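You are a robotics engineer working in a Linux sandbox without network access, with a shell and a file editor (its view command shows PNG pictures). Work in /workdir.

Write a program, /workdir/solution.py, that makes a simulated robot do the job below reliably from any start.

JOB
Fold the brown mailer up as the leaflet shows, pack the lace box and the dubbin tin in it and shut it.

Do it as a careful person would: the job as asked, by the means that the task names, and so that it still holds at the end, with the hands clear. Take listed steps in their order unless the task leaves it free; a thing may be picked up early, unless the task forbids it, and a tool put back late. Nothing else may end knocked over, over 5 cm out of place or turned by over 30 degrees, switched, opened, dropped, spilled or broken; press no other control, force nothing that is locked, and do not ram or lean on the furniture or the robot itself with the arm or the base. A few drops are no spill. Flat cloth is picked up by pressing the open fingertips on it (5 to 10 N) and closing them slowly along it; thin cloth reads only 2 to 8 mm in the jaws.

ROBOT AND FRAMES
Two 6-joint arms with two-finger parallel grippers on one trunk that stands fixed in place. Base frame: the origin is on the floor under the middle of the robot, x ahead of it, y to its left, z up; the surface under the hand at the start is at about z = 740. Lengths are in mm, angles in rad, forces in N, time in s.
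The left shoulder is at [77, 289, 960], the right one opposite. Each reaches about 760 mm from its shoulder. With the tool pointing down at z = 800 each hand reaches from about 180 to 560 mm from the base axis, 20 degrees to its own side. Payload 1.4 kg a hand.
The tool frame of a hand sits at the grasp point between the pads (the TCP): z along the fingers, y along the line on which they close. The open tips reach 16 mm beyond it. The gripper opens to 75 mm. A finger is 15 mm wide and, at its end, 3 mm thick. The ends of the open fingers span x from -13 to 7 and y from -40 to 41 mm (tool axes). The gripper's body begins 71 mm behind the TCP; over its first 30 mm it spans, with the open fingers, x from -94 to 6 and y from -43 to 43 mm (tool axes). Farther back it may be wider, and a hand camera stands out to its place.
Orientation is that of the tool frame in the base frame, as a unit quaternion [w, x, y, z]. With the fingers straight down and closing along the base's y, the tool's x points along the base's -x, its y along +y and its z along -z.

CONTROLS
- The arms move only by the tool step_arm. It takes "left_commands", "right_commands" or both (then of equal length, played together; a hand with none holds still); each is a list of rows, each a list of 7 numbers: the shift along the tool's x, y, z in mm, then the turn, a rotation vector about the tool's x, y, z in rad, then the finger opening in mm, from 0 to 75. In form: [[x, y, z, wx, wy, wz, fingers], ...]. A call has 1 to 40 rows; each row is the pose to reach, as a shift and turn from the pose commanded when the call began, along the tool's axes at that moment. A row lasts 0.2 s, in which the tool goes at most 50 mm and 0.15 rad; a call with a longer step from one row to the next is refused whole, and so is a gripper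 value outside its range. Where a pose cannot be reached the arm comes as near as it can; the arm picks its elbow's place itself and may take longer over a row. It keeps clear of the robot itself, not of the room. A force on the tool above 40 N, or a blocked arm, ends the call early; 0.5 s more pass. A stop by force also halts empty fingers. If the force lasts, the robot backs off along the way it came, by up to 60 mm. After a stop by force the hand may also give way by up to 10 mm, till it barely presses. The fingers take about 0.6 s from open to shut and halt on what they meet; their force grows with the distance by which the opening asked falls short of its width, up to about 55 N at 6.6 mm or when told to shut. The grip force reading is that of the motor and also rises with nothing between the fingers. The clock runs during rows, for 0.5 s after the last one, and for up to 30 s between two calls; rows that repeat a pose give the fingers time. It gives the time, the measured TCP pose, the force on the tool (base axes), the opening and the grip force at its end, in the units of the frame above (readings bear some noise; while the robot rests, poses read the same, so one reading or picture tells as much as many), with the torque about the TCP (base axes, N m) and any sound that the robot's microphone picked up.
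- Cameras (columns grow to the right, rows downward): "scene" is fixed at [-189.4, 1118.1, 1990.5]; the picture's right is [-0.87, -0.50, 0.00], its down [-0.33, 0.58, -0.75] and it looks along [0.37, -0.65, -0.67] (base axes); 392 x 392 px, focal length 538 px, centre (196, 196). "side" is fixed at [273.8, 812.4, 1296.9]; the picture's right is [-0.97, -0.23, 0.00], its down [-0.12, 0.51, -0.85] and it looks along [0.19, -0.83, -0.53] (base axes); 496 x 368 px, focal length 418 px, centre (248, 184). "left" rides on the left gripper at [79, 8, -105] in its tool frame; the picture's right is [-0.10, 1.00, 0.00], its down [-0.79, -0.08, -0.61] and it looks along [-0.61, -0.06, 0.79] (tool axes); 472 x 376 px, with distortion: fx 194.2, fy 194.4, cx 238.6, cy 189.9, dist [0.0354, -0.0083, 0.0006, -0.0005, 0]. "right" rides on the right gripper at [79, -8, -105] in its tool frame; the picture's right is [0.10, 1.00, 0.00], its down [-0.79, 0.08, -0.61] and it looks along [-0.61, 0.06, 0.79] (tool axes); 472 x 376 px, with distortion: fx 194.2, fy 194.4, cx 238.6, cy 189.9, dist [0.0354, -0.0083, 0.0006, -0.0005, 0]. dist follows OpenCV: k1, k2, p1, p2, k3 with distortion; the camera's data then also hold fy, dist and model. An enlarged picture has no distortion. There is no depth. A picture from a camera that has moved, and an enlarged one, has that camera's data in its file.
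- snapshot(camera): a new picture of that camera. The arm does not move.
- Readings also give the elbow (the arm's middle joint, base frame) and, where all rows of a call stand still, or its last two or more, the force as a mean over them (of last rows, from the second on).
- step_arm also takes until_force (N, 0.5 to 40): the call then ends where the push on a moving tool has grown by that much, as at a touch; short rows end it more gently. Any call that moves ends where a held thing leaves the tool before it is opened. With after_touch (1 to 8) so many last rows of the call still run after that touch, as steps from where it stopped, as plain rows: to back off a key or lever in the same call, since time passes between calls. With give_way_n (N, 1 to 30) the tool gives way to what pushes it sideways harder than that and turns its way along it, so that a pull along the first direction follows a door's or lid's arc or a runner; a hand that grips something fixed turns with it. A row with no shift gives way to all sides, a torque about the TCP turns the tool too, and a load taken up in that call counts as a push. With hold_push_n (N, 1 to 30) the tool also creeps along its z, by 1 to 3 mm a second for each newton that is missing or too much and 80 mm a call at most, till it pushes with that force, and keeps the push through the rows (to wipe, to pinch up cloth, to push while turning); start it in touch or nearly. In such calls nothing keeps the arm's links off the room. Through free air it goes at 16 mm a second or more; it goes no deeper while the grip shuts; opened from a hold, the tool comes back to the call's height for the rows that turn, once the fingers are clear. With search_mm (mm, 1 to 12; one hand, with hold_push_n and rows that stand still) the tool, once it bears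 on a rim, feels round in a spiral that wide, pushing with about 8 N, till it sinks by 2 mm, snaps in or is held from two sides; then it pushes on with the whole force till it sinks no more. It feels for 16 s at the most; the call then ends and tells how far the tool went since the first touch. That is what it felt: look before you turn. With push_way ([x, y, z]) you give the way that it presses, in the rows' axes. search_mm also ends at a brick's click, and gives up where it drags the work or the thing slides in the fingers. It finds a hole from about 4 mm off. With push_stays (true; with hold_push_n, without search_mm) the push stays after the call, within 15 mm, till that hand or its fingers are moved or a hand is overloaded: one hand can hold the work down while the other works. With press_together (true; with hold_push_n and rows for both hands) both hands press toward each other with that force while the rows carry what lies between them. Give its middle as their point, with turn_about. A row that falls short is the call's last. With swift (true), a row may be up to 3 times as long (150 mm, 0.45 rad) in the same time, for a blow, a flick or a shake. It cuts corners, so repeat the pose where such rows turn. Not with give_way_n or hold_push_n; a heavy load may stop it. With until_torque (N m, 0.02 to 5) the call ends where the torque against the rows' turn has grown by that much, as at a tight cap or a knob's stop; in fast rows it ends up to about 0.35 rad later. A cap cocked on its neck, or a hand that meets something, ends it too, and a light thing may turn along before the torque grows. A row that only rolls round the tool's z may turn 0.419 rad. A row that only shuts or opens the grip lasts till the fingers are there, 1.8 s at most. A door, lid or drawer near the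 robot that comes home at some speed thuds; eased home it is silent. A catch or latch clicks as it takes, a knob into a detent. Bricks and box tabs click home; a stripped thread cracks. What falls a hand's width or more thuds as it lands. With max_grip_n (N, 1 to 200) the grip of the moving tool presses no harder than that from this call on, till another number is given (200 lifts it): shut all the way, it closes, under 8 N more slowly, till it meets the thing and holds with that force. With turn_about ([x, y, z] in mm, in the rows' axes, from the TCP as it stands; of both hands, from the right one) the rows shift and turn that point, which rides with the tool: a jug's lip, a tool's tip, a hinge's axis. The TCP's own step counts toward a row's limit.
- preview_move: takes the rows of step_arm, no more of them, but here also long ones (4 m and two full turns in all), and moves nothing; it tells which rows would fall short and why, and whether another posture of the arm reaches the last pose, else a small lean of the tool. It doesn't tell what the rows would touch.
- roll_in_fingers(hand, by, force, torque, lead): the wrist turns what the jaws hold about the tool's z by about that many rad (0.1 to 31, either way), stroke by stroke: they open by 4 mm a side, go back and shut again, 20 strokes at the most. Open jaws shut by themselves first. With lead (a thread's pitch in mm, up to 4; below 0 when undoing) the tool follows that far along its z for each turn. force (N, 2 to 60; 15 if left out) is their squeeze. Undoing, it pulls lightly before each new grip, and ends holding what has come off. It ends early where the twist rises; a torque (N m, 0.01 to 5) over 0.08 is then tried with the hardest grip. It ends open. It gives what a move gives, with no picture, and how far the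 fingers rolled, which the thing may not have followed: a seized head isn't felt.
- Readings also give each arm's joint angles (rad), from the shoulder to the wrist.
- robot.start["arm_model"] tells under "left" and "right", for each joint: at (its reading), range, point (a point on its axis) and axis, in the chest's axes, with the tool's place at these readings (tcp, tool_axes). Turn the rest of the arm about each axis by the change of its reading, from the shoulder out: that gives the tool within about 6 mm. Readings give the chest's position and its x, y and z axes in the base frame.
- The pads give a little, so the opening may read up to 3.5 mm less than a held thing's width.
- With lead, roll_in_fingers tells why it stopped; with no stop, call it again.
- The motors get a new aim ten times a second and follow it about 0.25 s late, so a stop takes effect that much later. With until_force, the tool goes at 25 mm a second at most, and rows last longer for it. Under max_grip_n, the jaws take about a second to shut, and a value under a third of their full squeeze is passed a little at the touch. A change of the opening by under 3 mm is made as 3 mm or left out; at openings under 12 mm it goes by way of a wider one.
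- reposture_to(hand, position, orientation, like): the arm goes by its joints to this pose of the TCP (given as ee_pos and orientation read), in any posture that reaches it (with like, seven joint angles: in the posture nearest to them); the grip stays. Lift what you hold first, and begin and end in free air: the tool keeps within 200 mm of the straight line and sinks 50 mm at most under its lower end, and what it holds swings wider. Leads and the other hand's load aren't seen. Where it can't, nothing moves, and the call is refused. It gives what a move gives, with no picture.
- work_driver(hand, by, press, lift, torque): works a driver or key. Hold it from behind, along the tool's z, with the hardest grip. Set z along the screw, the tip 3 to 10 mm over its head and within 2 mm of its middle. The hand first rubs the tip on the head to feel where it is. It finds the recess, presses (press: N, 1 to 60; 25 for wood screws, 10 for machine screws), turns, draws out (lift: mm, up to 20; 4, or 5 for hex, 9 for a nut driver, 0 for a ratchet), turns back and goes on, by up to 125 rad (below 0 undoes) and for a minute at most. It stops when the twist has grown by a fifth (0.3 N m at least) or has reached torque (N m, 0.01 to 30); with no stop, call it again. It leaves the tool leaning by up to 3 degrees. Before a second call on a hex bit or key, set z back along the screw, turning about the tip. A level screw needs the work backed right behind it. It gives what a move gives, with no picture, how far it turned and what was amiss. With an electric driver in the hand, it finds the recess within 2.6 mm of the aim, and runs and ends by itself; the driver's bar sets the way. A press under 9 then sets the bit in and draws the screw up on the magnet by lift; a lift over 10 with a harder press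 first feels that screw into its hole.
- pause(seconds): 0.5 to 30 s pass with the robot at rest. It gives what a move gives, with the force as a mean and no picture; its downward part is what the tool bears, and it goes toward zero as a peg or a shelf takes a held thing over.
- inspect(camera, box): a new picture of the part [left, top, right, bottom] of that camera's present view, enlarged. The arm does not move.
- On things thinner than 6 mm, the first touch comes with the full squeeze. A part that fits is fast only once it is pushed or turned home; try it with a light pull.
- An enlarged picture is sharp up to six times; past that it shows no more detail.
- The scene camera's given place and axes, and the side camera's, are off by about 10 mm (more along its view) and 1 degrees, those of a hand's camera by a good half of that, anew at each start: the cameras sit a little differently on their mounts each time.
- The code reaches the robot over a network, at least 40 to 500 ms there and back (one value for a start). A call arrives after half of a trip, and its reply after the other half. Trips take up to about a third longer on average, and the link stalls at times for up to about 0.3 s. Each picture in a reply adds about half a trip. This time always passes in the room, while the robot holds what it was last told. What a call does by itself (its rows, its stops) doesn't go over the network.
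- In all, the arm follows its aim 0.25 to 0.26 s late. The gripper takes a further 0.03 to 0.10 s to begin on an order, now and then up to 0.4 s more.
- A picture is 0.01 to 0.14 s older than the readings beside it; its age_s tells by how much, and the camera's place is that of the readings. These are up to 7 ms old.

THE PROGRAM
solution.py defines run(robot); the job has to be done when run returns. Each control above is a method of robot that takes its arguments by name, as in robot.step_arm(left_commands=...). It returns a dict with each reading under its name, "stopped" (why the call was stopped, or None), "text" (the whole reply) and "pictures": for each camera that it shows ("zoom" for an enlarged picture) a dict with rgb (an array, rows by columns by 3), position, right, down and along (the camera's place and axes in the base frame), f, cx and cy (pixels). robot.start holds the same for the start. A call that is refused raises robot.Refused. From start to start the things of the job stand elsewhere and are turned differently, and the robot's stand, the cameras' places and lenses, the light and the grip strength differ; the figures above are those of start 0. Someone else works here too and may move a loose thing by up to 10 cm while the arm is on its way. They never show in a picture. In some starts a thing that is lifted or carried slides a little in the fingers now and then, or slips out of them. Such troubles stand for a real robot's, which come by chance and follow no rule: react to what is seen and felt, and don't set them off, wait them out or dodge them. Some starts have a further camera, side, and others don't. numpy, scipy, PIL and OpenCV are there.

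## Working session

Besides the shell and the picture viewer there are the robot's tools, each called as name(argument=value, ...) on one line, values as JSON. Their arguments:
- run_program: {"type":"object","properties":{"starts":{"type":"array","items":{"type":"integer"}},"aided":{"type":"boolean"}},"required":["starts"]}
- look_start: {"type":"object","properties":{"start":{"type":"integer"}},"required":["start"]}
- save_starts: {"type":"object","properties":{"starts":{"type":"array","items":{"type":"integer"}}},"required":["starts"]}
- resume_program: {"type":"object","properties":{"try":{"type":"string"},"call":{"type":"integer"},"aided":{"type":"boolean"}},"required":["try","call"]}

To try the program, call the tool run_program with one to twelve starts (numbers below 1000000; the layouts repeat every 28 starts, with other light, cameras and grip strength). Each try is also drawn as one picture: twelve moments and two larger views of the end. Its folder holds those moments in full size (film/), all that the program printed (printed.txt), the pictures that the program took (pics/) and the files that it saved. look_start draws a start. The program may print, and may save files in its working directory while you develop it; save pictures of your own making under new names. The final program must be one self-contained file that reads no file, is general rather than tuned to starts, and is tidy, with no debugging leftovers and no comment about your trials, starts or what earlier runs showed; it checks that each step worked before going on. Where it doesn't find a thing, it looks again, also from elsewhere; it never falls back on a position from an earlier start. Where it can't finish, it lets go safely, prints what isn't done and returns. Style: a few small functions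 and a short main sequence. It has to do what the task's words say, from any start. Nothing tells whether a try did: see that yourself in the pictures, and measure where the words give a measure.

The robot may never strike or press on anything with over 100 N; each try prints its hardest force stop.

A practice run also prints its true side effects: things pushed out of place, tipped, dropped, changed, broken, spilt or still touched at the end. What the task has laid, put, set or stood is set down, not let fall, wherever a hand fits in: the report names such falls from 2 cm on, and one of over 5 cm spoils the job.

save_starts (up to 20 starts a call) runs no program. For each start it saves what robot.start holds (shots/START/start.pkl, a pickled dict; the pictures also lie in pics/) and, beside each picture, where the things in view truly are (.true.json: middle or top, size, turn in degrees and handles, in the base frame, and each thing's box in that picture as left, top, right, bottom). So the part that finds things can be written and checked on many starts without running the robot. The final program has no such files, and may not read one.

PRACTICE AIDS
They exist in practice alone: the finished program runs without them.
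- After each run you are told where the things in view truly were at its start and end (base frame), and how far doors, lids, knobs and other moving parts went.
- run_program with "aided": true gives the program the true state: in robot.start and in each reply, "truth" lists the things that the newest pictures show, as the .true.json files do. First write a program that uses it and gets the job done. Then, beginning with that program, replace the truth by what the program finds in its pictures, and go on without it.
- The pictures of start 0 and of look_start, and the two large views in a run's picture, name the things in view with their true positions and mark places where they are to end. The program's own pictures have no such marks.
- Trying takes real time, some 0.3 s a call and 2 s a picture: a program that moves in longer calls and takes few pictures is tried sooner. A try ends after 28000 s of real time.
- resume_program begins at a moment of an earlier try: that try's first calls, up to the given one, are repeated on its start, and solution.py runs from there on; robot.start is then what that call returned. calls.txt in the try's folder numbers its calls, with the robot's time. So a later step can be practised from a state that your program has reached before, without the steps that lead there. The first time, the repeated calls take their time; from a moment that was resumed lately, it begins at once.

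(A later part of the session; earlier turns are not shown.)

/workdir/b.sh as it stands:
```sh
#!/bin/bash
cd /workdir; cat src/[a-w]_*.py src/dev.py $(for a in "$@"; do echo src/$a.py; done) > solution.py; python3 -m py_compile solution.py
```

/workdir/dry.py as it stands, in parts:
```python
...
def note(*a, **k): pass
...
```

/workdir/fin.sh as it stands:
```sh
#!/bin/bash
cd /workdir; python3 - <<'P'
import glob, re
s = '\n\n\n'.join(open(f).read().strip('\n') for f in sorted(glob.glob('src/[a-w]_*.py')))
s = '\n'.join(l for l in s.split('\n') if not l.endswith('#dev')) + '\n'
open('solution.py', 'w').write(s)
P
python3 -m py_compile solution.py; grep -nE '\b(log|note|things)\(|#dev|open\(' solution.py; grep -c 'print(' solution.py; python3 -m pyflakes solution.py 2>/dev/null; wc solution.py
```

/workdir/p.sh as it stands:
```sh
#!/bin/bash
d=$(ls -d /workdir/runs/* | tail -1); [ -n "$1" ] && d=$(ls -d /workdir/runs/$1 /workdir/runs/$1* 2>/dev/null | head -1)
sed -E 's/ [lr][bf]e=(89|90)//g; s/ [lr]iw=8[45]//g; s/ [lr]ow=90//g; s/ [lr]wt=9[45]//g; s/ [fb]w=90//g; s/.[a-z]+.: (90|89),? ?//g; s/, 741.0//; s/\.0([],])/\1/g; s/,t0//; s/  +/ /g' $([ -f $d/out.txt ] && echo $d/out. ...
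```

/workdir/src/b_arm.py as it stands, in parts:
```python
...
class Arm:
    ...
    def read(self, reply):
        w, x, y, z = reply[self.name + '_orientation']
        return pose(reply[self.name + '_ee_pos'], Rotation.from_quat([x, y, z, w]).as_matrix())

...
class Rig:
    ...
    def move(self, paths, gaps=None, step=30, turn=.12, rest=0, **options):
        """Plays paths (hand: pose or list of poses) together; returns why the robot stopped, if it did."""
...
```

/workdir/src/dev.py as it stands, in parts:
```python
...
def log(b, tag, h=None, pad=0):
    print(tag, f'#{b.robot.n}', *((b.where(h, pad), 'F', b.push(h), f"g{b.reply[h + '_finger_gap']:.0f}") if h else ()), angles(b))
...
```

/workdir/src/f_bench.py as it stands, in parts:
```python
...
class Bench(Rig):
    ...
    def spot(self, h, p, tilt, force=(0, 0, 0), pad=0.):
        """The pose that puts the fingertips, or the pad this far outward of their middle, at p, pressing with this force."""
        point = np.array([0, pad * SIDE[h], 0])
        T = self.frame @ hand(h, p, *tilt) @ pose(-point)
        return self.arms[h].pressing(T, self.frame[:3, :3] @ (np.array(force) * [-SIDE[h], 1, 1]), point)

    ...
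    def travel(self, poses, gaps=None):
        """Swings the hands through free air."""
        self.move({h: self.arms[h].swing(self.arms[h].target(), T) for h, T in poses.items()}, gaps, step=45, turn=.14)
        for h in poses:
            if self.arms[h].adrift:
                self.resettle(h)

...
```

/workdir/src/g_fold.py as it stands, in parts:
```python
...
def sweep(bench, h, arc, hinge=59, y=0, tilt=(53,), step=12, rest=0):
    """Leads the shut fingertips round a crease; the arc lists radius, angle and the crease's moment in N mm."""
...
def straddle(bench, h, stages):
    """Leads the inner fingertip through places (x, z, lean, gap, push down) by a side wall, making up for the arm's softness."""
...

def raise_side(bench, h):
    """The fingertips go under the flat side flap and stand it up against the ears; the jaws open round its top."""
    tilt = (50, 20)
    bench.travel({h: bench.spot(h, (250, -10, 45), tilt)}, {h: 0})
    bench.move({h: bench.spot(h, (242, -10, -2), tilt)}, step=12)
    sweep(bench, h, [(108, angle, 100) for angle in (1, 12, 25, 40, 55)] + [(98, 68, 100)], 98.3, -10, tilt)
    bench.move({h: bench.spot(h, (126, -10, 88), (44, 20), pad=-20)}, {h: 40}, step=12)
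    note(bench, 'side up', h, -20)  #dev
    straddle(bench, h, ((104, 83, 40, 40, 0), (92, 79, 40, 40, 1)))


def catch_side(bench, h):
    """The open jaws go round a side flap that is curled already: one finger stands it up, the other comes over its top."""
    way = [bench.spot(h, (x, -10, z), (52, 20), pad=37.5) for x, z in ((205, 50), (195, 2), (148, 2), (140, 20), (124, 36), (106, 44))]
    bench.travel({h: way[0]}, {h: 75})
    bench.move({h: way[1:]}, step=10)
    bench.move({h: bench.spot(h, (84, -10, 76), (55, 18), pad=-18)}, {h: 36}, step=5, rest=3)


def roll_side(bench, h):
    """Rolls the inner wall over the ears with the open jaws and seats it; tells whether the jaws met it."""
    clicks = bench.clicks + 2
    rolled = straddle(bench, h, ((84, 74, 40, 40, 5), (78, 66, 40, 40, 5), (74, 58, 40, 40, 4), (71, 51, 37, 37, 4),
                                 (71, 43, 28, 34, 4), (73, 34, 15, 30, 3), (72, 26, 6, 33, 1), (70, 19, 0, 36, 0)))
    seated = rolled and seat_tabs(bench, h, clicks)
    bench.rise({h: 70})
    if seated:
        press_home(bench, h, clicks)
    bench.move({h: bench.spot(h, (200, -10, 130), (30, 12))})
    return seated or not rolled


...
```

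```bash
cd /workdir; python3 - <<'P'
s=open('src/g_fold.py').read()
s=s.replace("straddle(bench, h, ((104, 83, 40, 40, 0), (92, 79, 40, 40, 1)))","straddle(bench, h, ((100, 85, 40, 40, 0), (88, 81, 40, 40, 1)))")
s=s.replace("((84, 74, 40, 40, 5), (78, 66, 40, 40, 5), (74, 58, 40, 40, 4)","((81, 75, 40, 40, 4), (76, 66, 40, 40, 5), (73, 58, 40, 40, 4)")
old='''    """The fingertips go under the flat side flap and stand it up against the ears; the jaws open round its top."""
    tilt = (50, 20)
    bench.travel({h: bench.spot(h, (250, -10, 45), tilt)}, {h: 0})
    bench.move({h: bench.spot(h, (242, -10, -2), tilt)}, step=12)
'''
new='''    """The fingertips go under the side flap and stand it up against the ears; the jaws open round its top.
    First they ease back a flap that is bent much, or its last crease would take the whole roll."""
    tilt = (50, 20)
    bench.travel({h: bench.spot(h, (212, -10, 65), tilt)}, {h: 0})
    bench.move({h: bench.spot(h, (212, -10, 13), tilt, (0, 0, -1))}, step=10, rest=15)
    log(bench, 'eased', h)  #dev
    bench.move({h: [bench.spot(h, p, tilt) for p in ((215, -10, 30), (250, -10, 35), (242, -10, -2))]}, step=12)
    log(bench, 'entry', h)  #dev
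'''
assert old in s
s=s.replace(old,new)
open('src/g_fold.py','w').write(s)
P
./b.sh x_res
```

```text
(no output)
```

resume_program(try="071_start14", call=324, aided=true)

```text
start 14: the program ran to its end; ended at 693 s after 51 calls; force stops 0; side effects: mailer is still touched; picture: runs/074_start14/film.png
truly, at the start (base frame, mm): brown mailer middle [357.0, 102.0, 741.0], turned -74.0 degrees; lace box middle [367.0, -225.0, 748.0], turned -137.0 degrees; brown mailer inside top [360.0, 104.0, 743.0], turned -74.0 degrees; dubbin tin middle [390.0, 407.0, 749.0], turned -96.0 degrees; brown mailer right front ear middle [305.0, -39.0, 741.0], turned to -0.0 degrees (shut 90.0, open 0.0); brown mailer left outer wall middle [320.0, 227.0, 741.0], turned to -0.0 degrees (shut 90.0, open 0.0); brown mailer left back ear middle [408.0, 244.0, 741.0], turned to 0.0 degrees (shut 90.0, open 0.0); brown mailer left wall top middle [311.0, 261.0, 741.0], turned to 0.0 degrees (shut 90.0, open 0.0); brown mailer left inner wall middle [301.0, 294.0, 741.0], turned to 0.0 degrees (shut 90.0, open 0.0); brown mailer front wall middle [270.0, 77.0, 741.0], turned to 0.0 degrees (shut 90.0, open 0.0); brown mailer right outer wall middle [393.0, -22.0, 741.0], turned to -0.0 degrees (shut 90.0, open 0.0); brown mailer left front ear middle [237.0, 194.0, 741.0], turned to -0.0 degrees (shut 90.0, open 0.0); brown mailer right wall top middle [402.0, -56.0, 741.0], turned to 0.0 degrees (shut 90.0, open 0.0); brown mailer back wall middle [444.0, 128.0, 741.0], turned to -0.0 degrees (shut 90.0, open 0.0); brown mailer left lid wing middle [499.0, 259.0, 741.0], turned to 0.0 degrees (shut 90.0, open 0.0); brown mailer right inner wall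 middle [412.0, -89.0, 741.0], turned to 0.0 degrees (shut 90.0, open 0.0)
truly, at the end (base frame, mm): brown mailer middle [379.0, -20.0, 741.0], turned -90.0 degrees; lace box middle [360.0, -460.0, 748.0], turned 179.0 degrees; dubbin tin middle [390.0, 446.0, 749.0], turned -126.0 degrees; brown mailer front wall middle [320.0, -19.0, 773.0], turned to 89.3 degrees (shut 90.0, open 0.0); brown mailer left front ear middle [347.0, 77.0, 772.0], turned to 87.5 degrees (shut 90.0, open 0.0); brown mailer back wall middle [439.0, -20.0, 773.0], turned to 88.2 degrees (shut 90.0, open 0.0); brown mailer left back ear middle [414.0, 77.0, 772.0], turned to 85.7 degrees (shut 90.0, open 0.0); brown mailer left outer wall middle [380.0, 110.0, 742.0], turned to 0.0 degrees (shut 90.0, open 0.0); brown mailer right wall top middle [378.0, -159.0, 794.0], turned to 29.4 degrees (shut 90.0, open 0.0); brown mailer right front ear middle [345.0, -116.0, 772.0], turned to 87.3 degrees (shut 90.0, open 0.0); brown mailer right inner wall middle [378.0, -129.0, 806.0], turned to 83.5 degrees (shut 90.0, open 0.0); brown mailer right back ear middle [412.0, -117.0, 772.0], turned to 85.4 degrees (shut 90.0, open 0.0); brown mailer left wall top middle [381.0, 145.0, 742.0], turned to -0.0 degrees (shut 90.0, open 0.0); brown mailer lid middle [470.0, -21.0, 853.0], turned to -29.9 degrees (shut 90.0, open 0.0); brown mailer right lid wing middle [469.0, -131.0, 854.0], turned to 1.4 degrees (shut 90.0, open 0.0); brown mailer right outer wall middle [378.0, -138.0, 766.0], turned to 50.8 degrees (shut 90.0, open 0.0)
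truly, parts that move: brown mailer right front ear turns from 90 (shut) to 0 (open) degrees: -0 at the start, -0 to 94.5 on the way, 87.3 at the end; brown mailer left outer wall turns from 90 (shut) to 0 (open) degrees: -0 at the start, -0 to -0 on the way, 0 at the end; brown mailer left back ear turns from 90 (shut) to 0 (open) degrees: 0 at the start, 0 to 85.7 on the way, 85.7 at the end; brown mailer left wall top turns from 90 (shut) to 0 (open) degrees: 0 at the start, 0 to 0 on the way, -0 at the end; brown mailer left inner wall turns from 90 (shut) to 0 (open) degrees: 0 at the start, 0 to 0 on the way, 0 at the end; brown mailer front wall turns from 90 (shut) to 0 (open) degrees: 0 at the start, 0 to 89.3 on the way, 89.3 at the end; brown mailer right outer wall turns from 90 (shut) to 0 (open) degrees: -0 at the start, -0 to 90.5 on the way, 50.8 at the end; brown mailer left front ear turns from 90 (shut) to 0 (open) degrees: -0 at the start, -0 to 87.6 on the way, 87.5 at the end
press 37 #373 [73.4 -3.7 59.1] F [  3.4  -0.9 -30. ] g0 M[379.0, -20.0, 741.0],-90.0,t0 bw=88 fw=89 l=-30 lbe=86 lfe=88 rbe=96 rfe=94 riw=94 rlw=1 row
met True 0
END lac[360.0, -460.0, 748.0],179.0,t0 inM[440. -19.   5.] dub[390.0, 446.0, 749.0],-126.0,t0 inM[-466.   11.    6.]
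```

```bash
cd /workdir; ./p.sh | sed -E 's/M\[[^]]*\],-?[0-9]+//; s/ [lr]lw=[0-9-]+//g; s/ [lr][bf]e=[0-9]+//g' | cut -c1-130 | head -24
```

```text
eased #326 [212.4 -11.9 13. ] F [-0.1 -0.2 -0.9] g0  bw=91 fw=89 l=-30 riw=17
entry #327 [242.5 -12.6 -2.4] F [ 0.2 1.1 -0.5] g0  bw=91 fw=89 l=-30 riw=17
side up #329 [127.1 -8.7 87.6] F [-1.1 -0.4 0.3] g40  bw=88 fw=89 riw=43 row=56 rwt=10
jaw 100 85 lag[ 1.7 0.9 -0.9] #331 [ 98.6 -11. 85.7] F [-1.3 1.7 -1.5] g40  bw=88 fw=89 riw=42 row=77 rwt=9
jaw 88 81 lag[ 2.6 0.5 -3.2] #333 [87.3 -9.3 82.5] F [ 0.6 0.9 -2.8] g40  bw=88 fw=89 riw=46 row=84 rwt=10
jaw 81 75 lag[ 3.6 -2.2 -4.1] #336 [80.1 -8.2 75.5] F [-0.2 -0.4 -5.2] g40  bw=88 fw=89 riw=62 row=86 rwt=14
jaw 76 66 lag[-0.3 -4.8 0.9] #339 [78. -8.9 63.9] F [-0.2 -2.9 -1.5] g40  bw=88 fw=89 riw=96 row=86 rwt=13
jaw 73 58 lag[-0.3 -5. -1.2] #341 [ 72.5 -11.7 58.1] F [ 0.7 -0.7 -3.2] g40  bw=88 fw=89 riw=104 rwt=12
jaw 71 51 lag[-0.3 -5. -1.2] #342 [ 69.9 -14.6 50.9] F [ 0.1 0.1 -2.3] g37  bw=88 fw=89 riw=115 row=88 rwt=12
jaw 71 43 lag[ 0.3 -0.9 0.3] #344 [ 70.8 -16.3 41.3] F [ 1.2 1.6 -1. ] g35  bw=88 fw=89 riw=126 row=87 rwt=11
jaw 73 34 lag[2.6 6. 1.2] #347 [ 72.1 -13.3 32.3] F [ 1.9 2.6 -0.6] g30  bw=88 fw=89 riw=137 rwt=10
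jaw 72 26 lag[ 5.6 2.1 -0.4] #350 [70.5 -6.2 26.6] F [ 2.3 -0.7 -0.9] g33  bw=88 fw=89 riw=141 rwt=10
jaw 70 19 lag[11.3 -7.1 -3.7] #353 [67.1 -5. 20.6] F [ 2. -2.5 -0.7] g36  bw=88 fw=89 riw=140 rwt=13
pinched #354 [ 95.9 -10. 19. ] F [ 1. -0.2 6.5] g8  bw=88 fw=89 l=-30 riw=123 rwt=56
grip 200 22 #355 [96.1 -9.8 18.7] F [ 0.7 -0.6 -21.1] g8  bw=88 fw=89 l=-30 riw=122 rwt=58
grip 26 27 #356 [ 97.2 -11.4 17.9] F [ -0.1 0.7 -24.9] g9  bw=88 fw=89 l=-30 riw=120 rwt=59
grip 19 27 #357 [ 97. -11.4 17.8] F [ -0.7 0.8 -24. ] g9  bw=88 fw=89 l=-30 riw=120 rwt=60
grip 200 27 #358 [ 96.1 -10.3 18.5] F [ 0.8 -1.1 -26. ] g8  bw=88 fw=89 l=-30 riw=120 rwt=60
grip 34 34 #359 [ 96.6 -12.5 15.8] F [ 1.1 -0.8 -26.1] g9  bw=88 fw=89 l=-30 riw=119 rwt=60
grip 28 34 #360 [ 97.9 -13.1 15.3] F [ -0.5 1.4 -25.3] g9  bw=88 fw=89 l=-30 riw=119 rwt=60
grip 22 34 #361 [ 97.4 -11.9 14.9] F [ 1.3 -1. -26. ] g9  bw=88 fw=89 l=-30 riw=119 rwt=61
grip 16 34 #362 [ 97. -11.7 15.4] F [ 0.5 -0.9 -24.4] g9  bw=88 fw=89 l=-30 riw=119 rwt=61
press 0 #367 [76.1 -1.6 62.5] F [-0.5 1.6 -1.9] g0  bw=88 fw=89 l=-30 riw=86 row=51 rwt=34
press 10 #368 [75.7 0.9 62.7] F [ 0.7 -1.2 -9. ] g0  bw=88 fw=89 l=-30 riw=86 row=52 rwt=34
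```

```bash
cd /workdir; python3 - <<'P'
s=open('src/g_fold.py').read()
a=s.index('def raise_side'); b=s.index('def catch_side')
s=s[:a]+'''def raise_side(bench, h):
    """The fingertips go under the flat side flap and stand it up against the ears; the jaws open round its top.
    They push just beyond the narrow top strip, or the last crease would take the whole roll."""
    tilt = (50, 20)
    bench.travel({h: bench.spot(h, (250, -10, 45), tilt)}, {h: 0})
    bench.move({h: bench.spot(h, (242, -10, -2), tilt)}, step=12)
    sweep(bench, h, [(108, angle, 100) for angle in (1, 12, 25, 40)] + [(96, 52, 100), (84, 62, 100)], 98.3, -10, tilt)
    bench.move({h: bench.spot(h, (130, -10, 75), (44, 20), pad=-20)}, {h: 40}, step=12)
    note(bench, 'side up', h, -20)  #dev
    straddle(bench, h, ((112, 77, 40, 40, 0), (98, 77, 40, 40, 0), (89, 76, 40, 40, 2)))


'''+s[b:]
s=s.replace("((81, 75, 40, 40, 4), (76, 66, 40, 40, 5), (73, 58, 40, 40, 4)","((82, 72, 40, 40, 4), (77, 65, 40, 40, 5), (73, 58, 40, 40, 4)")
open('src/g_fold.py','w').write(s)
P
./b.sh x_res
```

```text
(no output)
```

resume_program(try="071_start14", call=324, aided=true)

```text
start 14: the program ran to its end; ended at 672 s after 36 calls; force stops 0; side effects: mailer is still touched; picture: runs/075_start14/film.png
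truly, at the start (base frame, mm): brown mailer middle [357.0, 102.0, 741.0], turned -74.0 degrees; lace box middle [367.0, -225.0, 748.0], turned -137.0 degrees; brown mailer inside top [360.0, 104.0, 743.0], turned -74.0 degrees; dubbin tin middle [390.0, 407.0, 749.0], turned -96.0 degrees; brown mailer right front ear middle [305.0, -39.0, 741.0], turned to -0.0 degrees (shut 90.0, open 0.0); brown mailer left outer wall middle [320.0, 227.0, 741.0], turned to -0.0 degrees (shut 90.0, open 0.0); brown mailer left back ear middle [408.0, 244.0, 741.0], turned to 0.0 degrees (shut 90.0, open 0.0); brown mailer left wall top middle [311.0, 261.0, 741.0], turned to 0.0 degrees (shut 90.0, open 0.0); brown mailer left inner wall middle [301.0, 294.0, 741.0], turned to 0.0 degrees (shut 90.0, open 0.0); brown mailer front wall middle [270.0, 77.0, 741.0], turned to 0.0 degrees (shut 90.0, open 0.0); brown mailer right outer wall middle [393.0, -22.0, 741.0], turned to -0.0 degrees (shut 90.0, open 0.0); brown mailer left front ear middle [237.0, 194.0, 741.0], turned to -0.0 degrees (shut 90.0, open 0.0); brown mailer right wall top middle [402.0, -56.0, 741.0], turned to 0.0 degrees (shut 90.0, open 0.0); brown mailer back wall middle [444.0, 128.0, 741.0], turned to -0.0 degrees (shut 90.0, open 0.0); brown mailer left lid wing middle [499.0, 259.0, 741.0], turned to 0.0 degrees (shut 90.0, open 0.0); brown mailer right inner wall middle [412.0, -89.0, 741.0], turned to 0.0 degrees (shut 90.0, open 0.0)
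truly, at the end (base frame, mm): brown mailer middle [380.0, -17.0, 741.0], turned -90.0 degrees; lace box middle [360.0, -460.0, 748.0], turned 179.0 degrees; brown mailer inside top [384.0, -17.0, 743.0], turned -90.0 degrees; dubbin tin middle [390.0, 446.0, 749.0], turned -126.0 degrees; brown mailer front wall middle [320.0, -17.0, 773.0], turned to 88.2 degrees (shut 90.0, open 0.0); brown mailer left front ear middle [347.0, 79.0, 772.0], turned to 87.5 degrees (shut 90.0, open 0.0); brown mailer back wall middle [440.0, -18.0, 773.0], turned to 88.0 degrees (shut 90.0, open 0.0); brown mailer left back ear middle [415.0, 79.0, 773.0], turned to 85.7 degrees (shut 90.0, open 0.0); brown mailer left outer wall middle [381.0, 113.0, 742.0], turned to 0.0 degrees (shut 90.0, open 0.0); brown mailer right inner wall middle [380.0, -109.0, 773.0], turned to 84.8 degrees (shut 90.0, open 0.0); brown mailer right front ear middle [346.0, -112.0, 772.0], turned to 89.5 degrees (shut 90.0, open 0.0); brown mailer right outer wall middle [380.0, -116.0, 773.0], turned to 89.6 degrees (shut 90.0, open 0.0); brown mailer right wall top middle [380.0, -112.0, 804.0], turned to 94.5 degrees (shut 90.0, open 0.0); brown mailer right back ear middle [413.0, -113.0, 773.0], turned to 89.5 degrees (shut 90.0, open 0.0); brown mailer left wall top middle [381.0, 148.0, 742.0], turned to 0.0 degrees (shut 90.0, open 0.0); brown mailer lid middle [472.0, -18.0, 853.0], turned to -30.5 degrees (shut 90.0, open 0.0)
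truly, parts that move: brown mailer right front ear turns from 90 (shut) to 0 (open) degrees: -0 at the start, -0 to 90.1 on the way, 89.5 at the end; brown mailer left outer wall turns from 90 (shut) to 0 (open) degrees: -0 at the start, -0 to -0 on the way, 0 at the end; brown mailer left back ear turns from 90 (shut) to 0 (open) degrees: 0 at the start, 0 to 85.7 on the way, 85.7 at the end; brown mailer left wall top turns from 90 (shut) to 0 (open) degrees: 0 at the start, 0 to 0 on the way, 0 at the end; brown mailer left inner wall turns from 90 (shut) to 0 (open) degrees: 0 at the start, 0 to 0 on the way, 0 at the end; brown mailer front wall turns from 90 (shut) to 0 (open) degrees: 0 at the start, 0 to 89 on the way, 88.2 at the end; brown mailer right outer wall turns from 90 (shut) to 0 (open) degrees: -0 at the start, -0 to 90.4 on the way, 89.6 at the end; brown mailer left front ear turns from 90 (shut) to 0 (open) degrees: -0 at the start, -0 to 87.6 on the way, 87.5 at the end
press 25 #358 [78.4 -3.7 55.6] F [  0.8  -1.2 -18.7] g0 M[380.0, -17.0, 741.0],-90.0,t0 bw=88 fw=88 lbe=86 lfe=88 rbe=90 rfe=90 riw=86 rlw=1 row=90 rw
met True 2
END lac[360.0, -460.0, 748.0],179.0,t0 inM[443. -20.   5.] dub[390.0, 446.0, 749.0],-126.0,t0 inM[-463.   10.    6.]
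```

```bash
cd /workdir; ./p.sh | sed -E 's/M\[[^]]*\],-?[0-9]+//; s/ [lr]lw=[0-9-]+//g; s/ [lr][bf]e=[0-9]+//g' | cut -c1-130 | head -24
```

```text
side up #328 [130.7 -10.1 73.8] F [-1.4 -1.3 0.7] g40  bw=88 fw=89 riw=36 row=60 rwt=7
jaw 112 77 lag[0. 0. 0.] #329 [113.6 -9.8 75.7] F [-0.9 -0.4 -0.1] g40  bw=88 fw=89 riw=33 row=74 rwt=6
jaw 98 77 lag[0. 0. 0.] #330 [ 99.1 -10.4 77.1] F [-1.8 0.3 -1.2] g40  bw=88 fw=89 riw=33 row=84 rwt=6
jaw 89 76 lag[0. 0. 0.] #331 [ 88.5 -10.1 75.4] F [-1.6 1. -3.7] g40  bw=88 fw=89 riw=37 rwt=9
jaw 82 72 lag[0. 0. 0.] #332 [83.6 -9.7 70.8] F [-5.2 0.4 -6.1] g40  bw=88 fw=89 riw=49 rwt=24
jaw 77 65 lag[0. 0. 0.] #333 [77.7 -9.1 65.2] F [-1.5 -1.6 -5.7] g40  bw=88 fw=89 riw=49 rwt=49
jaw 73 58 lag[0. 0. 0.] #334 [ 72.9 -10.2 59. ] F [-1. 0.2 -4.4] g40  bw=88 fw=89 riw=48 rwt=62
jaw 71 51 lag[0. 0. 0.] #335 [ 70.1 -11.5 52. ] F [-0.3 1.1 -3.2] g37  bw=88 fw=89 riw=48 rwt=72
jaw 71 43 lag[0. 0. 0.] #336 [ 69.9 -11.3 42.3] F [ 0. 0.2 -1.6] g32  bw=88 fw=89 riw=49 row=88 rwt=90
jaw 73 34 lag[ 3.4 0.9 -0.5] #339 [ 71.4 -10.9 33.7] F [ 2.4 -0.7 -1.1] g30  bw=88 fw=89 riw=50 row=89 rwt=96
jaw 72 26 lag[ 6.6 0.2 -2.3] #342 [71. -8.7 26.9] F [ 2.2 0.5 -2. ] g33  bw=88 fw=89 riw=54 row=89 rwt=98
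jaw 70 19 lag[ 6.6 0.2 -2.3] #343 [69.8 -9.6 19.9] F [ 0.3 2.1 -2.8] g36  bw=88 fw=89 riw=57 row=89 rwt=98
pinched #344 [91.9 -8.7 21.1] F [ 1.9 -2.8 2.1] g9  bw=86 fw=87 riw=110 rwt=70
grip 200 22 #345 [93.8 -9.3 21. ] F [ 0.3 2.2 -24.9] g9  bw=87 fw=87 riw=110 rwt=71
grip 26 23 #346 [94.6 -9.8 19.8] F [ -0.2 1.3 -25.7] g9  bw=87 fw=87 riw=109 rwt=72
grip 19 23 #347 [ 95.4 -11. 18.8] F [ -0.4 1. -24.2] g9  bw=87 fw=87 riw=102 rwt=78
grip 200 23 #348 [94.2 -9.6 19.6] F [ -0.1 2. -25.2] g9  bw=87 fw=87 riw=102 rwt=79
grip 34 31 #349 [ 95.2 -11.5 16.6] F [ 1.8 0.2 -26.3] g9  bw=87 fw=87 riw=101 rwt=80
 # 350 heard: click, click
grip 28 31 #350 [ 96.2 -12.5 15.9] F [ 0.6 0.2 -25.8] g9  bw=87 fw=87 riw=100 rwt=80
press 0 #355 [76.8 -1.4 61.7] F [ 0.7 0.8 -0.8] g0  bw=88 fw=88 riw=99 rwt=80
press 10 #356 [79.2 -2. 56.7] F [-0.9 -0.8 -5.9] g0  bw=88 fw=88 riw=99 rwt=80
press 20 #357 [78.6 -3. 55.5] F [ 0.5 -0.7 -14. ] g0  bw=88 fw=88 riw=86
press 25 #358 [78.4 -3.7 55.6] F [ 0.8 -1.2 -18.7] g0  bw=88 fw=88 riw=86
```

```bash
cd /workdir; ./b.sh x_all; cp -r src old/src_076
```

```text
(no output)
```

run_program(starts=[25,28,29,30,31,33,38,42,43,44,45,50], aided=true)

```text
start 25: the program ran to its end; ended at 1202 s after 620 calls; force stops 0; side effects: none; picture: runs/076_start25/film.png
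truly, at the start (base frame, mm): brown mailer middle [339.0, 119.0, 741.0], turned -92.0 degrees; lace box middle [377.0, -214.0, 748.0], turned 41.0 degrees; brown mailer inside top [343.0, 119.0, 743.0], turned -92.0 degrees; dubbin tin middle [567.0, 534.0, 749.0], turned 24.0 degrees; brown mailer right front ear middle [246.0, 1.0, 741.0], turned to -0.0 degrees (shut 90.0, open 0.0); brown mailer right outer wall middle [334.0, -11.0, 741.0], turned to -0.0 degrees (shut 90.0, open 0.0); brown mailer right wall top middle [333.0, -46.0, 741.0], turned to 0.0 degrees (shut 90.0, open 0.0); brown mailer right inner wall middle [332.0, -80.0, 741.0], turned to 0.0 degrees (shut 90.0, open 0.0); brown mailer left outer wall middle [343.0, 249.0, 741.0], turned to -0.0 degrees (shut 90.0, open 0.0); brown mailer front wall middle [249.0, 122.0, 741.0], turned to 0.0 degrees (shut 90.0, open 0.0); brown mailer left wall top middle [345.0, 284.0, 741.0], turned to 0.0 degrees (shut 90.0, open 0.0); brown mailer left front ear middle [254.0, 243.0, 741.0], turned to -0.0 degrees (shut 90.0, open 0.0); brown mailer right back ear middle [424.0, -5.0, 741.0], turned to 0.0 degrees (shut 90.0, open 0.0); brown mailer left inner wall middle [346.0, 318.0, 741.0], turned to 0.0 degrees (shut 90.0, open 0.0); brown mailer left back ear middle [432.0, 237.0, 741.0], turned to 0.0 degrees (shut 90.0, open 0.0); brown mailer back wall middle [430.0, 116.0, 741.0], turned to -0.0 degrees (shut 90.0, open 0.0)
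truly, at the end (base frame, mm): brown mailer middle [382.0, 1.0, 741.0], turned -90.0 degrees; lace box middle [390.0, -22.0, 751.0], turned 90.0 degrees; brown mailer inside top [386.0, 1.0, 743.0], turned -90.0 degrees; dubbin tin middle [385.0, 52.0, 752.0], turned -97.0 degrees; brown mailer left wall top middle [381.0, 96.0, 804.0], turned to 94.0 degrees (shut 90.0, open 0.0); brown mailer right wall top middle [382.0, -94.0, 804.0], turned to 94.4 degrees (shut 90.0, open 0.0); brown mailer left front ear middle [348.0, 96.0, 772.0], turned to 89.5 degrees (shut 90.0, open 0.0); brown mailer left outer wall middle [381.0, 99.0, 773.0], turned to 89.6 degrees (shut 90.0, open 0.0); brown mailer right outer wall middle [382.0, -98.0, 773.0], turned to 89.6 degrees (shut 90.0, open 0.0); brown mailer right front ear middle [349.0, -95.0, 772.0], turned to 89.5 degrees (shut 90.0, open 0.0); brown mailer left inner wall middle [381.0, 92.0, 773.0], turned to 85.3 degrees (shut 90.0, open 0.0); brown mailer left lid wing middle [382.0, 86.0, 779.0], turned to 93.8 degrees (shut 90.0, open 0.0); brown mailer right lid wing middle [383.0, -86.0, 779.0], turned to 90.3 degrees (shut 90.0, open 0.0); brown mailer right inner wall middle [382.0, -91.0, 773.0], turned to 84.9 degrees (shut 90.0, open 0.0); brown mailer left back ear middle [413.0, 96.0, 771.0], turned to 89.5 degrees (shut 90.0, open 0.0); brown mailer right back ear middle [415.0, -94.0, 771.0], turned to 89.5 degrees (shut 90.0, open 0.0)
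truly, parts that move: brown mailer right front ear turns from 90 (shut) to 0 (open) degrees: -0 at the start, -69.5 to 151.6 on the way, 89.5 at the end; brown mailer right outer wall turns from 90 (shut) to 0 (open) degrees: -0 at the start, -0 to 90.4 on the way, 89.6 at the end; brown mailer right wall top turns from 90 (shut) to 0 (open) degrees: 0 at the start, -0.3 to 98.3 on the way, 94.4 at the end; brown mailer right inner wall turns from 90 (shut) to 0 (open) degrees: 0 at the start, -0.2 to 106.5 on the way, 84.9 at the end; brown mailer left outer wall turns from 90 (shut) to 0 (open) degrees: -0 at the start, -0 to 90.4 on the way, 89.6 at the end; brown mailer front wall turns from 90 (shut) to 0 (open) degrees: 0 at the start, 0 to 158.3 on the way, 89.2 at the end; brown mailer left wall top turns from 90 (shut) to 0 (open) degrees: 0 at the start, -0.1 to 99.5 on the way, 94 at the end; brown mailer left front ear turns from 90 (shut) to 0 (open) degrees: -0 at the start, -69.5 to 151.3 on the way, 89.5 at the end
off #616 [-17.1 -62.  144.6] F [-0.7  0.7  0.6] g70 M[382.0, 1.0, 741.0],-90.0,t0 bw=91 fw=89 l=91 lbe=90 lfe=90 liw=85 llw=94 low=90 lwt=95 rfe=90 rw
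  survey [377.3   0.1] -90.8 [('lid', 89), ('tuck', 86)] 0.05 #620 M[382.0, 1.0, 741.0],-90.0,t0 lbe=90 lfe=90 liw=85 llw=94 low=90 lwt=94 rbe=90 rfe=
END 620 1201 lac[390.0, -22.0, 751.0],90.0,t0 inM[23.  8.  8.] dub[385.0, 52.0, 752.0],-97.0,t0 inM[-51.   3.   9.]

start 28: the program ran to its end; ended at 1362 s after 712 calls; force stops 1, the hardest at 40 N; side effects: none; picture: runs/076_start28/film.png
truly, at the start (base frame, mm): brown mailer middle [411.0, -49.0, 741.0], turned -98.0 degrees; lace box middle [647.0, -268.0, 748.0], turned -96.0 degrees; brown mailer inside top [415.0, -50.0, 743.0], turned -98.0 degrees; dubbin tin middle [428.0, 370.0, 749.0], turned 167.0 degrees; brown mailer left front ear middle [340.0, 84.0, 741.0], turned to -0.0 degrees (shut 90.0, open 0.0); brown mailer left inner wall middle [440.0, 148.0, 741.0], turned to 0.0 degrees (shut 90.0, open 0.0); brown mailer left wall top middle [435.0, 114.0, 741.0], turned to 0.0 degrees (shut 90.0, open 0.0); brown mailer left outer wall middle [430.0, 80.0, 741.0], turned to -0.0 degrees (shut 90.0, open 0.0); brown mailer front wall middle [322.0, -36.0, 741.0], turned to 0.0 degrees (shut 90.0, open 0.0); brown mailer left back ear middle [517.0, 58.0, 741.0], turned to 0.0 degrees (shut 90.0, open 0.0); brown mailer right inner wall middle [382.0, -246.0, 741.0], turned to 0.0 degrees (shut 90.0, open 0.0); brown mailer back wall middle [501.0, -62.0, 741.0], turned to -0.0 degrees (shut 90.0, open 0.0); brown mailer right front ear middle [305.0, -156.0, 741.0], turned to -0.0 degrees (shut 90.0, open 0.0); brown mailer right wall top middle [387.0, -212.0, 741.0], turned to 0.0 degrees (shut 90.0, open 0.0); brown mailer left lid wing middle [605.0, 34.0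, 741.0], turned to 0.0 degrees (shut 90.0, open 0.0); brown mailer right outer wall middle [392.0, -178.0, 741.0], turned to -0.0 degrees (shut 90.0, open 0.0)
truly, at the end (base frame, mm): brown mailer middle [375.0, -6.0, 742.0], turned -91.0 degrees; lace box middle [376.0, -32.0, 752.0], turned 85.0 degrees; brown mailer inside top [379.0, -6.0, 743.0], turned -91.0 degrees; dubbin tin middle [378.0, 42.0, 752.0], turned 46.0 degrees; brown mailer left wall top middle [376.0, 89.0, 804.0], turned to 95.0 degrees (shut 90.0, open 0.0); brown mailer right wall top middle [374.0, -101.0, 804.0], turned to 94.4 degrees (shut 90.0, open 0.0); brown mailer left outer wall middle [376.0, 92.0, 773.0], turned to 89.6 degrees (shut 90.0, open 0.0); brown mailer left front ear middle [343.0, 89.0, 772.0], turned to 89.5 degrees (shut 90.0, open 0.0); brown mailer left inner wall middle [376.0, 86.0, 773.0], turned to 85.3 degrees (shut 90.0, open 0.0); brown mailer left lid wing middle [377.0, 80.0, 779.0], turned to 92.9 degrees (shut 90.0, open 0.0); brown mailer right front ear middle [341.0, -101.0, 772.0], turned to 89.5 degrees (shut 90.0, open 0.0); brown mailer right outer wall middle [374.0, -105.0, 773.0], turned to 89.6 degrees (shut 90.0, open 0.0); brown mailer right inner wall middle [374.0, -98.0, 773.0], turned to 84.9 degrees (shut 90.0, open 0.0); brown mailer left back ear middle [408.0, 88.0, 771.0], turned to 89.5 degrees (shut 90.0, open 0.0); brown mailer right lid wing middle [375.0, -91.0, 779.0], turned to 94.9 degrees (shut 90.0, open 0.0); brown mailer right back ear middle [406.0, -102.0, 771.0], turned to 89.5 degrees (shut 90.0, open 0.0)
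truly, parts that move: brown mailer left front ear turns from 90 (shut) to 0 (open) degrees: -0 at the start, -60 to 151.5 on the way, 89.5 at the end; brown mailer left inner wall turns from 90 (shut) to 0 (open) degrees: 0 at the start, -0.2 to 110.9 on the way, 85.3 at the end; brown mailer left wall top turns from 90 (shut) to 0 (open) degrees: 0 at the start, 0 to 98.6 on the way, 95 at the end; brown mailer left outer wall turns from 90 (shut) to 0 (open) degrees: -0 at the start, -0 to 90.4 on the way, 89.6 at the end; brown mailer front wall turns from 90 (shut) to 0 (open) degrees: 0 at the start, 0 to 155.4 on the way, 89.2 at the end; brown mailer left back ear turns from 90 (shut) to 0 (open) degrees: 0 at the start, -67 to 148.9 on the way, 89.5 at the end; brown mailer right inner wall turns from 90 (shut) to 0 (open) degrees: 0 at the start, -0.1 to 106.3 on the way, 84.9 at the end; brown mailer back wall turns from 90 (shut) to 0 (open) degrees: -0 at the start, -0 to 157.6 on the way, 91.2 at the end
off #708 [-18.1 -58.5 144.5] F [0.9 0.7 0.4] g70 M[377.0, -9.0, 741.0],-91.0,t0 bw=91 fw=89 l=91 lbe=90 lfe=90 liw=85 llw=93 low=90 lwt=95 rlw=95 rwt=
  survey [372.3   2.8] -90.1 [('lid', 89), ('tuck', 86)] 0.05 #712 M[375.0, -6.0, 742.0],-91.0,t0 lbe=90 lfe=90 liw=85 llw=93 low=90 lwt=95 rbe=90 rfe
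END 712 1361 lac[376.0, -32.0, 752.0],85.0,t0 inM[26.   1.5  9. ] dub[378.0, 42.0, 752.0],46.0,t0 inM[-48.    2.2   9. ]

start 29: the program ran to its end; ended at 1043 s after 618 calls; force stops 1, the hardest at 40 N; side effects: none; picture: runs/076_start29/film.png
truly, at the start (base frame, mm): brown mailer middle [370.0, 117.0, 741.0], turned -55.0 degrees; lace box middle [363.0, -327.0, 748.0], turned -73.0 degrees; brown mailer inside top [373.0, 120.0, 743.0], turned -55.0 degrees; dubbin tin middle [442.0, 393.0, 749.0], turned 23.0 degrees; brown mailer left wall top middle [274.0, 252.0, 741.0], turned to 0.0 degrees (shut 90.0, open 0.0); brown mailer left outer wall middle [294.0, 223.0, 741.0], turned to -0.0 degrees (shut 90.0, open 0.0); brown mailer left inner wall middle [254.0, 280.0, 741.0], turned to 0.0 degrees (shut 90.0, open 0.0); brown mailer left back ear middle [372.0, 268.0, 741.0], turned to 0.0 degrees (shut 90.0, open 0.0); brown mailer left front ear middle [227.0, 165.0, 741.0], turned to -0.0 degrees (shut 90.0, open 0.0); brown mailer left lid wing middle [452.0, 312.0, 741.0], turned to 0.0 degrees (shut 90.0, open 0.0); brown mailer back wall middle [443.0, 170.0, 741.0], turned to -0.0 degrees (shut 90.0, open 0.0); brown mailer front wall middle [296.0, 65.0, 741.0], turned to 0.0 degrees (shut 90.0, open 0.0); brown mailer lid middle [516.0, 221.0, 741.0], turned to -0.0 degrees (shut 90.0, open 0.0); brown mailer right back ear middle [512.0, 70.0, 741.0], turned to 0.0 degrees (shut 90.0, open 0.0); brown mailer right outer wall middle [445.0, 11.0, 741.0], turned to -0.0 degrees (shut 90.0, open 0.0); brown mailer tuck flap middle [585.0, 271.0, 741.0], turned to -0.0 degrees (shut 90.0, open 0.0)
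truly, at the end (base frame, mm): brown mailer middle [373.0, 0.0, 741.0], turned -87.0 degrees; lace box middle [375.0, -27.0, 751.0], turned 92.0 degrees; brown mailer inside top [377.0, 0.0, 743.0], turned -87.0 degrees; dubbin tin middle [374.0, 48.0, 752.0], turned -95.0 degrees; brown mailer right wall top middle [378.0, -95.0, 804.0], turned to 94.4 degrees (shut 90.0, open 0.0); brown mailer left wall top middle [368.0, 95.0, 804.0], turned to 93.7 degrees (shut 90.0, open 0.0); brown mailer right outer wall middle [379.0, -98.0, 773.0], turned to 89.6 degrees (shut 90.0, open 0.0); brown mailer right front ear middle [345.0, -97.0, 772.0], turned to 89.5 degrees (shut 90.0, open 0.0); brown mailer left outer wall middle [368.0, 98.0, 773.0], turned to 89.6 degrees (shut 90.0, open 0.0); brown mailer left front ear middle [335.0, 93.0, 772.0], turned to 89.5 degrees (shut 90.0, open 0.0); brown mailer right inner wall middle [378.0, -91.0, 773.0], turned to 85.0 degrees (shut 90.0, open 0.0); brown mailer right lid wing middle [379.0, -85.0, 779.0], turned to 94.2 degrees (shut 90.0, open 0.0); brown mailer left inner wall middle [369.0, 91.0, 773.0], turned to 85.6 degrees (shut 90.0, open 0.0); brown mailer left lid wing middle [370.0, 86.0, 779.0], turned to 93.3 degrees (shut 90.0, open 0.0); brown mailer right back ear middle [411.0, -93.0, 771.0], turned to 89.5 degrees (shut 90.0, open 0.0); brown mailer left back ear middle [401.0, 97.0, 771.0], turned to 89.5 degrees (shut 90.0, open 0.0)
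truly, parts that move: brown mailer left wall top turns from 90 (shut) to 0 (open) degrees: 0 at the start, -0.4 to 99.2 on the way, 93.7 at the end; brown mailer left outer wall turns from 90 (shut) to 0 (open) degrees: -0 at the start, -0 to 90.4 on the way, 89.6 at the end; brown mailer left inner wall turns from 90 (shut) to 0 (open) degrees: 0 at the start, -0.2 to 103.1 on the way, 85.6 at the end; brown mailer left back ear turns from 90 (shut) to 0 (open) degrees: 0 at the start, -67.6 to 151.8 on the way, 89.5 at the end; brown mailer left front ear turns from 90 (shut) to 0 (open) degrees: -0 at the start, -65.9 to 148.6 on the way, 89.5 at the end; brown mailer left lid wing turns from 90 (shut) to 0 (open) degrees: 0 at the start, -2.7 to 161.3 on the way, 93.3 at the end; brown mailer back wall turns from 90 (shut) to 0 (open) degrees: -0 at the start, -0 to 157.8 on the way, 90.8 at the end; brown mailer front wall turns from 90 (shut) to 0 (open) degrees: 0 at the start, 0 to 157.2 on the way, 89.3 at the end
off #614 [-18.3 -59.2 138.1] F [ 0.2 -0.3  0.9] g70 M[374.0, 0.0, 741.0],-87.0,t0 bw=91 fw=89 l=92 lbe=90 lfe=90 liw=86 llw=93 low=90 lwt=94 rlw=94 rw
  survey [380.9  -5.5] -88.4 [('lid', 88), ('tuck', 87)] 0.04 #618 M[373.0, 0.0, 741.0],-87.0,t0 lbe=90 lfe=90 liw=86 llw=93 low=90 lwt=94 rbe=90 rfe=
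END 618 1042 lac[375.0, -27.0, 751.0],92.0,t0 inM[27.1  0.6  8. ] dub[374.0, 48.0, 752.0],-95.0,t0 inM[-47.9   3.5   9. ]

start 30: the program ran to its end; ended at 1083 s after 636 calls; force stops 0; side effects: none; picture: runs/076_start30/film.png
truly, at the start (base frame, mm): brown mailer middle [452.0, 69.0, 741.0], turned -95.0 degrees; lace box middle [356.0, -232.0, 748.0], turned -14.0 degrees; brown mailer inside top [456.0, 69.0, 743.0], turned -95.0 degrees; dubbin tin middle [345.0, 272.0, 749.0], turned -42.0 degrees; brown mailer right front ear middle [353.0, -44.0, 741.0], turned to -0.0 degrees (shut 90.0, open 0.0); brown mailer right wall top middle [438.0, -95.0, 741.0], turned to 0.0 degrees (shut 90.0, open 0.0); brown mailer right outer wall middle [441.0, -60.0, 741.0], turned to -0.0 degrees (shut 90.0, open 0.0); brown mailer right inner wall middle [435.0, -129.0, 741.0], turned to 0.0 degrees (shut 90.0, open 0.0); brown mailer front wall middle [363.0, 77.0, 741.0], turned to 0.0 degrees (shut 90.0, open 0.0); brown mailer right back ear middle [531.0, -59.0, 741.0], turned to 0.0 degrees (shut 90.0, open 0.0); brown mailer left front ear middle [374.0, 198.0, 741.0], turned to -0.0 degrees (shut 90.0, open 0.0); brown mailer back wall middle [543.0, 61.0, 741.0], turned to -0.0 degrees (shut 90.0, open 0.0); brown mailer left outer wall middle [464.0, 199.0, 741.0], turned to -0.0 degrees (shut 90.0, open 0.0); brown mailer left wall top middle [467.0, 233.0, 741.0], turned to 0.0 degrees (shut 90.0, open 0.0); brown mailer left inner wall middle [469.0, 268.0, 741.0], turned to 0.0 degrees (shut 90.0, open 0.0); brown mailer right lid wing middle [622.0, -56.0, 741.0], turned to 0.0 degrees (shut 90.0, open 0.0)
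truly, at the end (base frame, mm): brown mailer middle [381.0, 1.0, 742.0], turned -90.0 degrees; lace box middle [388.0, -29.0, 752.0], turned 91.0 degrees; brown mailer inside top [385.0, 1.0, 743.0], turned -90.0 degrees; dubbin tin middle [382.0, 44.0, 752.0], turned -166.0 degrees; brown mailer left wall top middle [381.0, 96.0, 804.0], turned to 94.9 degrees (shut 90.0, open 0.0); brown mailer right wall top middle [380.0, -94.0, 804.0], turned to 94.3 degrees (shut 90.0, open 0.0); brown mailer left outer wall middle [381.0, 100.0, 773.0], turned to 89.6 degrees (shut 90.0, open 0.0); brown mailer left front ear middle [348.0, 96.0, 772.0], turned to 89.5 degrees (shut 90.0, open 0.0); brown mailer left inner wall middle [381.0, 93.0, 773.0], turned to 84.7 degrees (shut 90.0, open 0.0); brown mailer left lid wing middle [382.0, 87.0, 779.0], turned to 93.3 degrees (shut 90.0, open 0.0); brown mailer right outer wall middle [380.0, -97.0, 773.0], turned to 89.6 degrees (shut 90.0, open 0.0); brown mailer right front ear middle [347.0, -94.0, 772.0], turned to 89.5 degrees (shut 90.0, open 0.0); brown mailer right inner wall middle [380.0, -90.0, 773.0], turned to 85.0 degrees (shut 90.0, open 0.0); brown mailer right lid wing middle [381.0, -85.0, 779.0], turned to 92.6 degrees (shut 90.0, open 0.0); brown mailer left back ear middle [413.0, 96.0, 771.0], turned to 89.5 degrees (shut 90.0, open 0.0); brown mailer right back ear middle [413.0, -94.0, 771.0], turned to 89.5 degrees (shut 90.0, open 0.0)
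truly, parts that move: brown mailer right front ear turns from 90 (shut) to 0 (open) degrees: -0 at the start, -71.2 to 151.9 on the way, 89.5 at the end; brown mailer right wall top turns from 90 (shut) to 0 (open) degrees: 0 at the start, -0.7 to 98.6 on the way, 94.3 at the end; brown mailer right outer wall turns from 90 (shut) to 0 (open) degrees: -0 at the start, -0 to 90.4 on the way, 89.6 at the end; brown mailer right inner wall turns from 90 (shut) to 0 (open) degrees: 0 at the start, -0.1 to 110.1 on the way, 85 at the end; brown mailer front wall turns from 90 (shut) to 0 (open) degrees: 0 at the start, 0 to 158.9 on the way, 89.2 at the end; brown mailer right back ear turns from 90 (shut) to 0 (open) degrees: 0 at the start, -67.2 to 145.5 on the way, 89.5 at the end; brown mailer left front ear turns from 90 (shut) to 0 (open) degrees: -0 at the start, -71.2 to 153.4 on the way, 89.5 at the end; brown mailer back wall turns from 90 (shut) to 0 (open) degrees: -0 at the start, -0 to 157.7 on the way, 91.2 at the end
off #632 [-17.9 -59.9 144.5] F [-0.3 -0.1 -0.8] g70 M[383.0, -2.0, 742.0],-91.0,t0 bw=91 fw=89 l=91 lbe=90 lfe=90 liw=85 llw=93 low=90 lwt=95 rlw=93 r
  survey [374.    4.7] -90.2 [('lid', 89), ('tuck', 87)] 0.04 #636 M[381.0, 1.0, 742.0],-90.0,t0 lbe=90 lfe=90 liw=85 llw=93 low=90 lwt=95 rbe=90 rfe=
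END 636 1083 lac[388.0, -29.0, 752.0],91.0,t0 inM[30.  7.  9.] dub[382.0, 44.0, 752.0],-166.0,t0 inM[-43.   1.   9.]

start 31: the program ran to its end; ended at 1107 s after 592 calls; force stops 0; side effects: none; picture: runs/076_start31/film.png
truly, at the start (base frame, mm): brown mailer middle [394.0, 240.0, 741.0], turned -163.0 degrees; lace box middle [410.0, -202.0, 748.0], turned -34.0 degrees; brown mailer inside top [395.0, 236.0, 743.0], turned -163.0 degrees; dubbin tin middle [405.0, 451.0, 749.0], turned 77.0 degrees; brown mailer front wall middle [368.0, 326.0, 741.0], turned to 0.0 degrees (shut 90.0, open 0.0); brown mailer right lid wing middle [339.0, 36.0, 741.0], turned to 0.0 degrees (shut 90.0, open 0.0); brown mailer right front ear middle [252.0, 291.0, 741.0], turned to -0.0 degrees (shut 90.0, open 0.0); brown mailer right back ear middle [303.0, 120.0, 741.0], turned to 0.0 degrees (shut 90.0, open 0.0); brown mailer left front ear middle [485.0, 360.0, 741.0], turned to -0.0 degrees (shut 90.0, open 0.0); brown mailer lid middle [445.0, 68.0, 741.0], turned to -0.0 degrees (shut 90.0, open 0.0); brown mailer right outer wall middle [269.0, 203.0, 741.0], turned to -0.0 degrees (shut 90.0, open 0.0); brown mailer tuck flap middle [469.0, -14.0, 741.0], turned to -0.0 degrees (shut 90.0, open 0.0); brown mailer right inner wall middle [203.0, 183.0, 741.0], turned to 0.0 degrees (shut 90.0, open 0.0); brown mailer right wall top middle [236.0, 193.0, 741.0], turned to 0.0 degrees (shut 90.0, open 0.0); brown mailer left outer wall middle [518.0, 277.0, 741.0], turned to -0.0 degrees (shut 90.0, open 0.0); brown mailer back wall middle [420.0, 153.0, 741.0], turned to -0.0 degrees (shut 90.0, open 0.0)
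truly, at the end (base frame, mm): brown mailer middle [378.0, 1.0, 741.0], turned -91.0 degrees; lace box middle [387.0, -23.0, 751.0], turned 89.0 degrees; brown mailer inside top [382.0, 1.0, 743.0], turned -91.0 degrees; dubbin tin middle [382.0, 51.0, 752.0], turned -44.0 degrees; brown mailer left wall top middle [380.0, 96.0, 804.0], turned to 93.9 degrees (shut 90.0, open 0.0); brown mailer right wall top middle [377.0, -94.0, 804.0], turned to 93.1 degrees (shut 90.0, open 0.0); brown mailer left front ear middle [347.0, 96.0, 772.0], turned to 89.5 degrees (shut 90.0, open 0.0); brown mailer left outer wall middle [380.0, 99.0, 773.0], turned to 89.6 degrees (shut 90.0, open 0.0); brown mailer right outer wall middle [377.0, -98.0, 773.0], turned to 89.6 degrees (shut 90.0, open 0.0); brown mailer right front ear middle [344.0, -94.0, 772.0], turned to 89.5 degrees (shut 90.0, open 0.0); brown mailer left lid wing middle [380.0, 88.0, 779.0], turned to 89.7 degrees (shut 90.0, open 0.0); brown mailer left inner wall middle [380.0, 92.0, 773.0], turned to 85.4 degrees (shut 90.0, open 0.0); brown mailer right inner wall middle [377.0, -91.0, 773.0], turned to 86.2 degrees (shut 90.0, open 0.0); brown mailer right lid wing middle [377.0, -85.0, 779.0], turned to 93.1 degrees (shut 90.0, open 0.0); brown mailer right back ear middle [409.0, -95.0, 771.0], turned to 89.5 degrees (shut 90.0, open 0.0); brown mailer left back ear middle [412.0, 95.0, 771.0], turned to 89.5 degrees (shut 90.0, open 0.0)
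truly, parts that move: brown mailer front wall turns from 90 (shut) to 0 (open) degrees: 0 at the start, 0 to 156 on the way, 89.2 at the end; brown mailer right lid wing turns from 90 (shut) to 0 (open) degrees: 0 at the start, -1.8 to 160.6 on the way, 93.1 at the end; brown mailer right front ear turns from 90 (shut) to 0 (open) degrees: -0 at the start, -62 to 150.1 on the way, 89.5 at the end; brown mailer right back ear turns from 90 (shut) to 0 (open) degrees: 0 at the start, -57.6 to 146.7 on the way, 89.5 at the end; brown mailer left front ear turns from 90 (shut) to 0 (open) degrees: -0 at the start, -62 to 152.9 on the way, 89.5 at the end; brown mailer lid turns from 90 (shut) to 0 (open) degrees: -0 at the start, -62.4 to 91.1 on the way, 91.1 at the end; brown mailer right outer wall turns from 90 (shut) to 0 (open) degrees: -0 at the start, -0 to 90.5 on the way, 89.6 at the end; brown mailer tuck flap turns from 90 (shut) to 0 (open) degrees: -0 at the start, -0 to 122.7 on the way, 88.5 at the end
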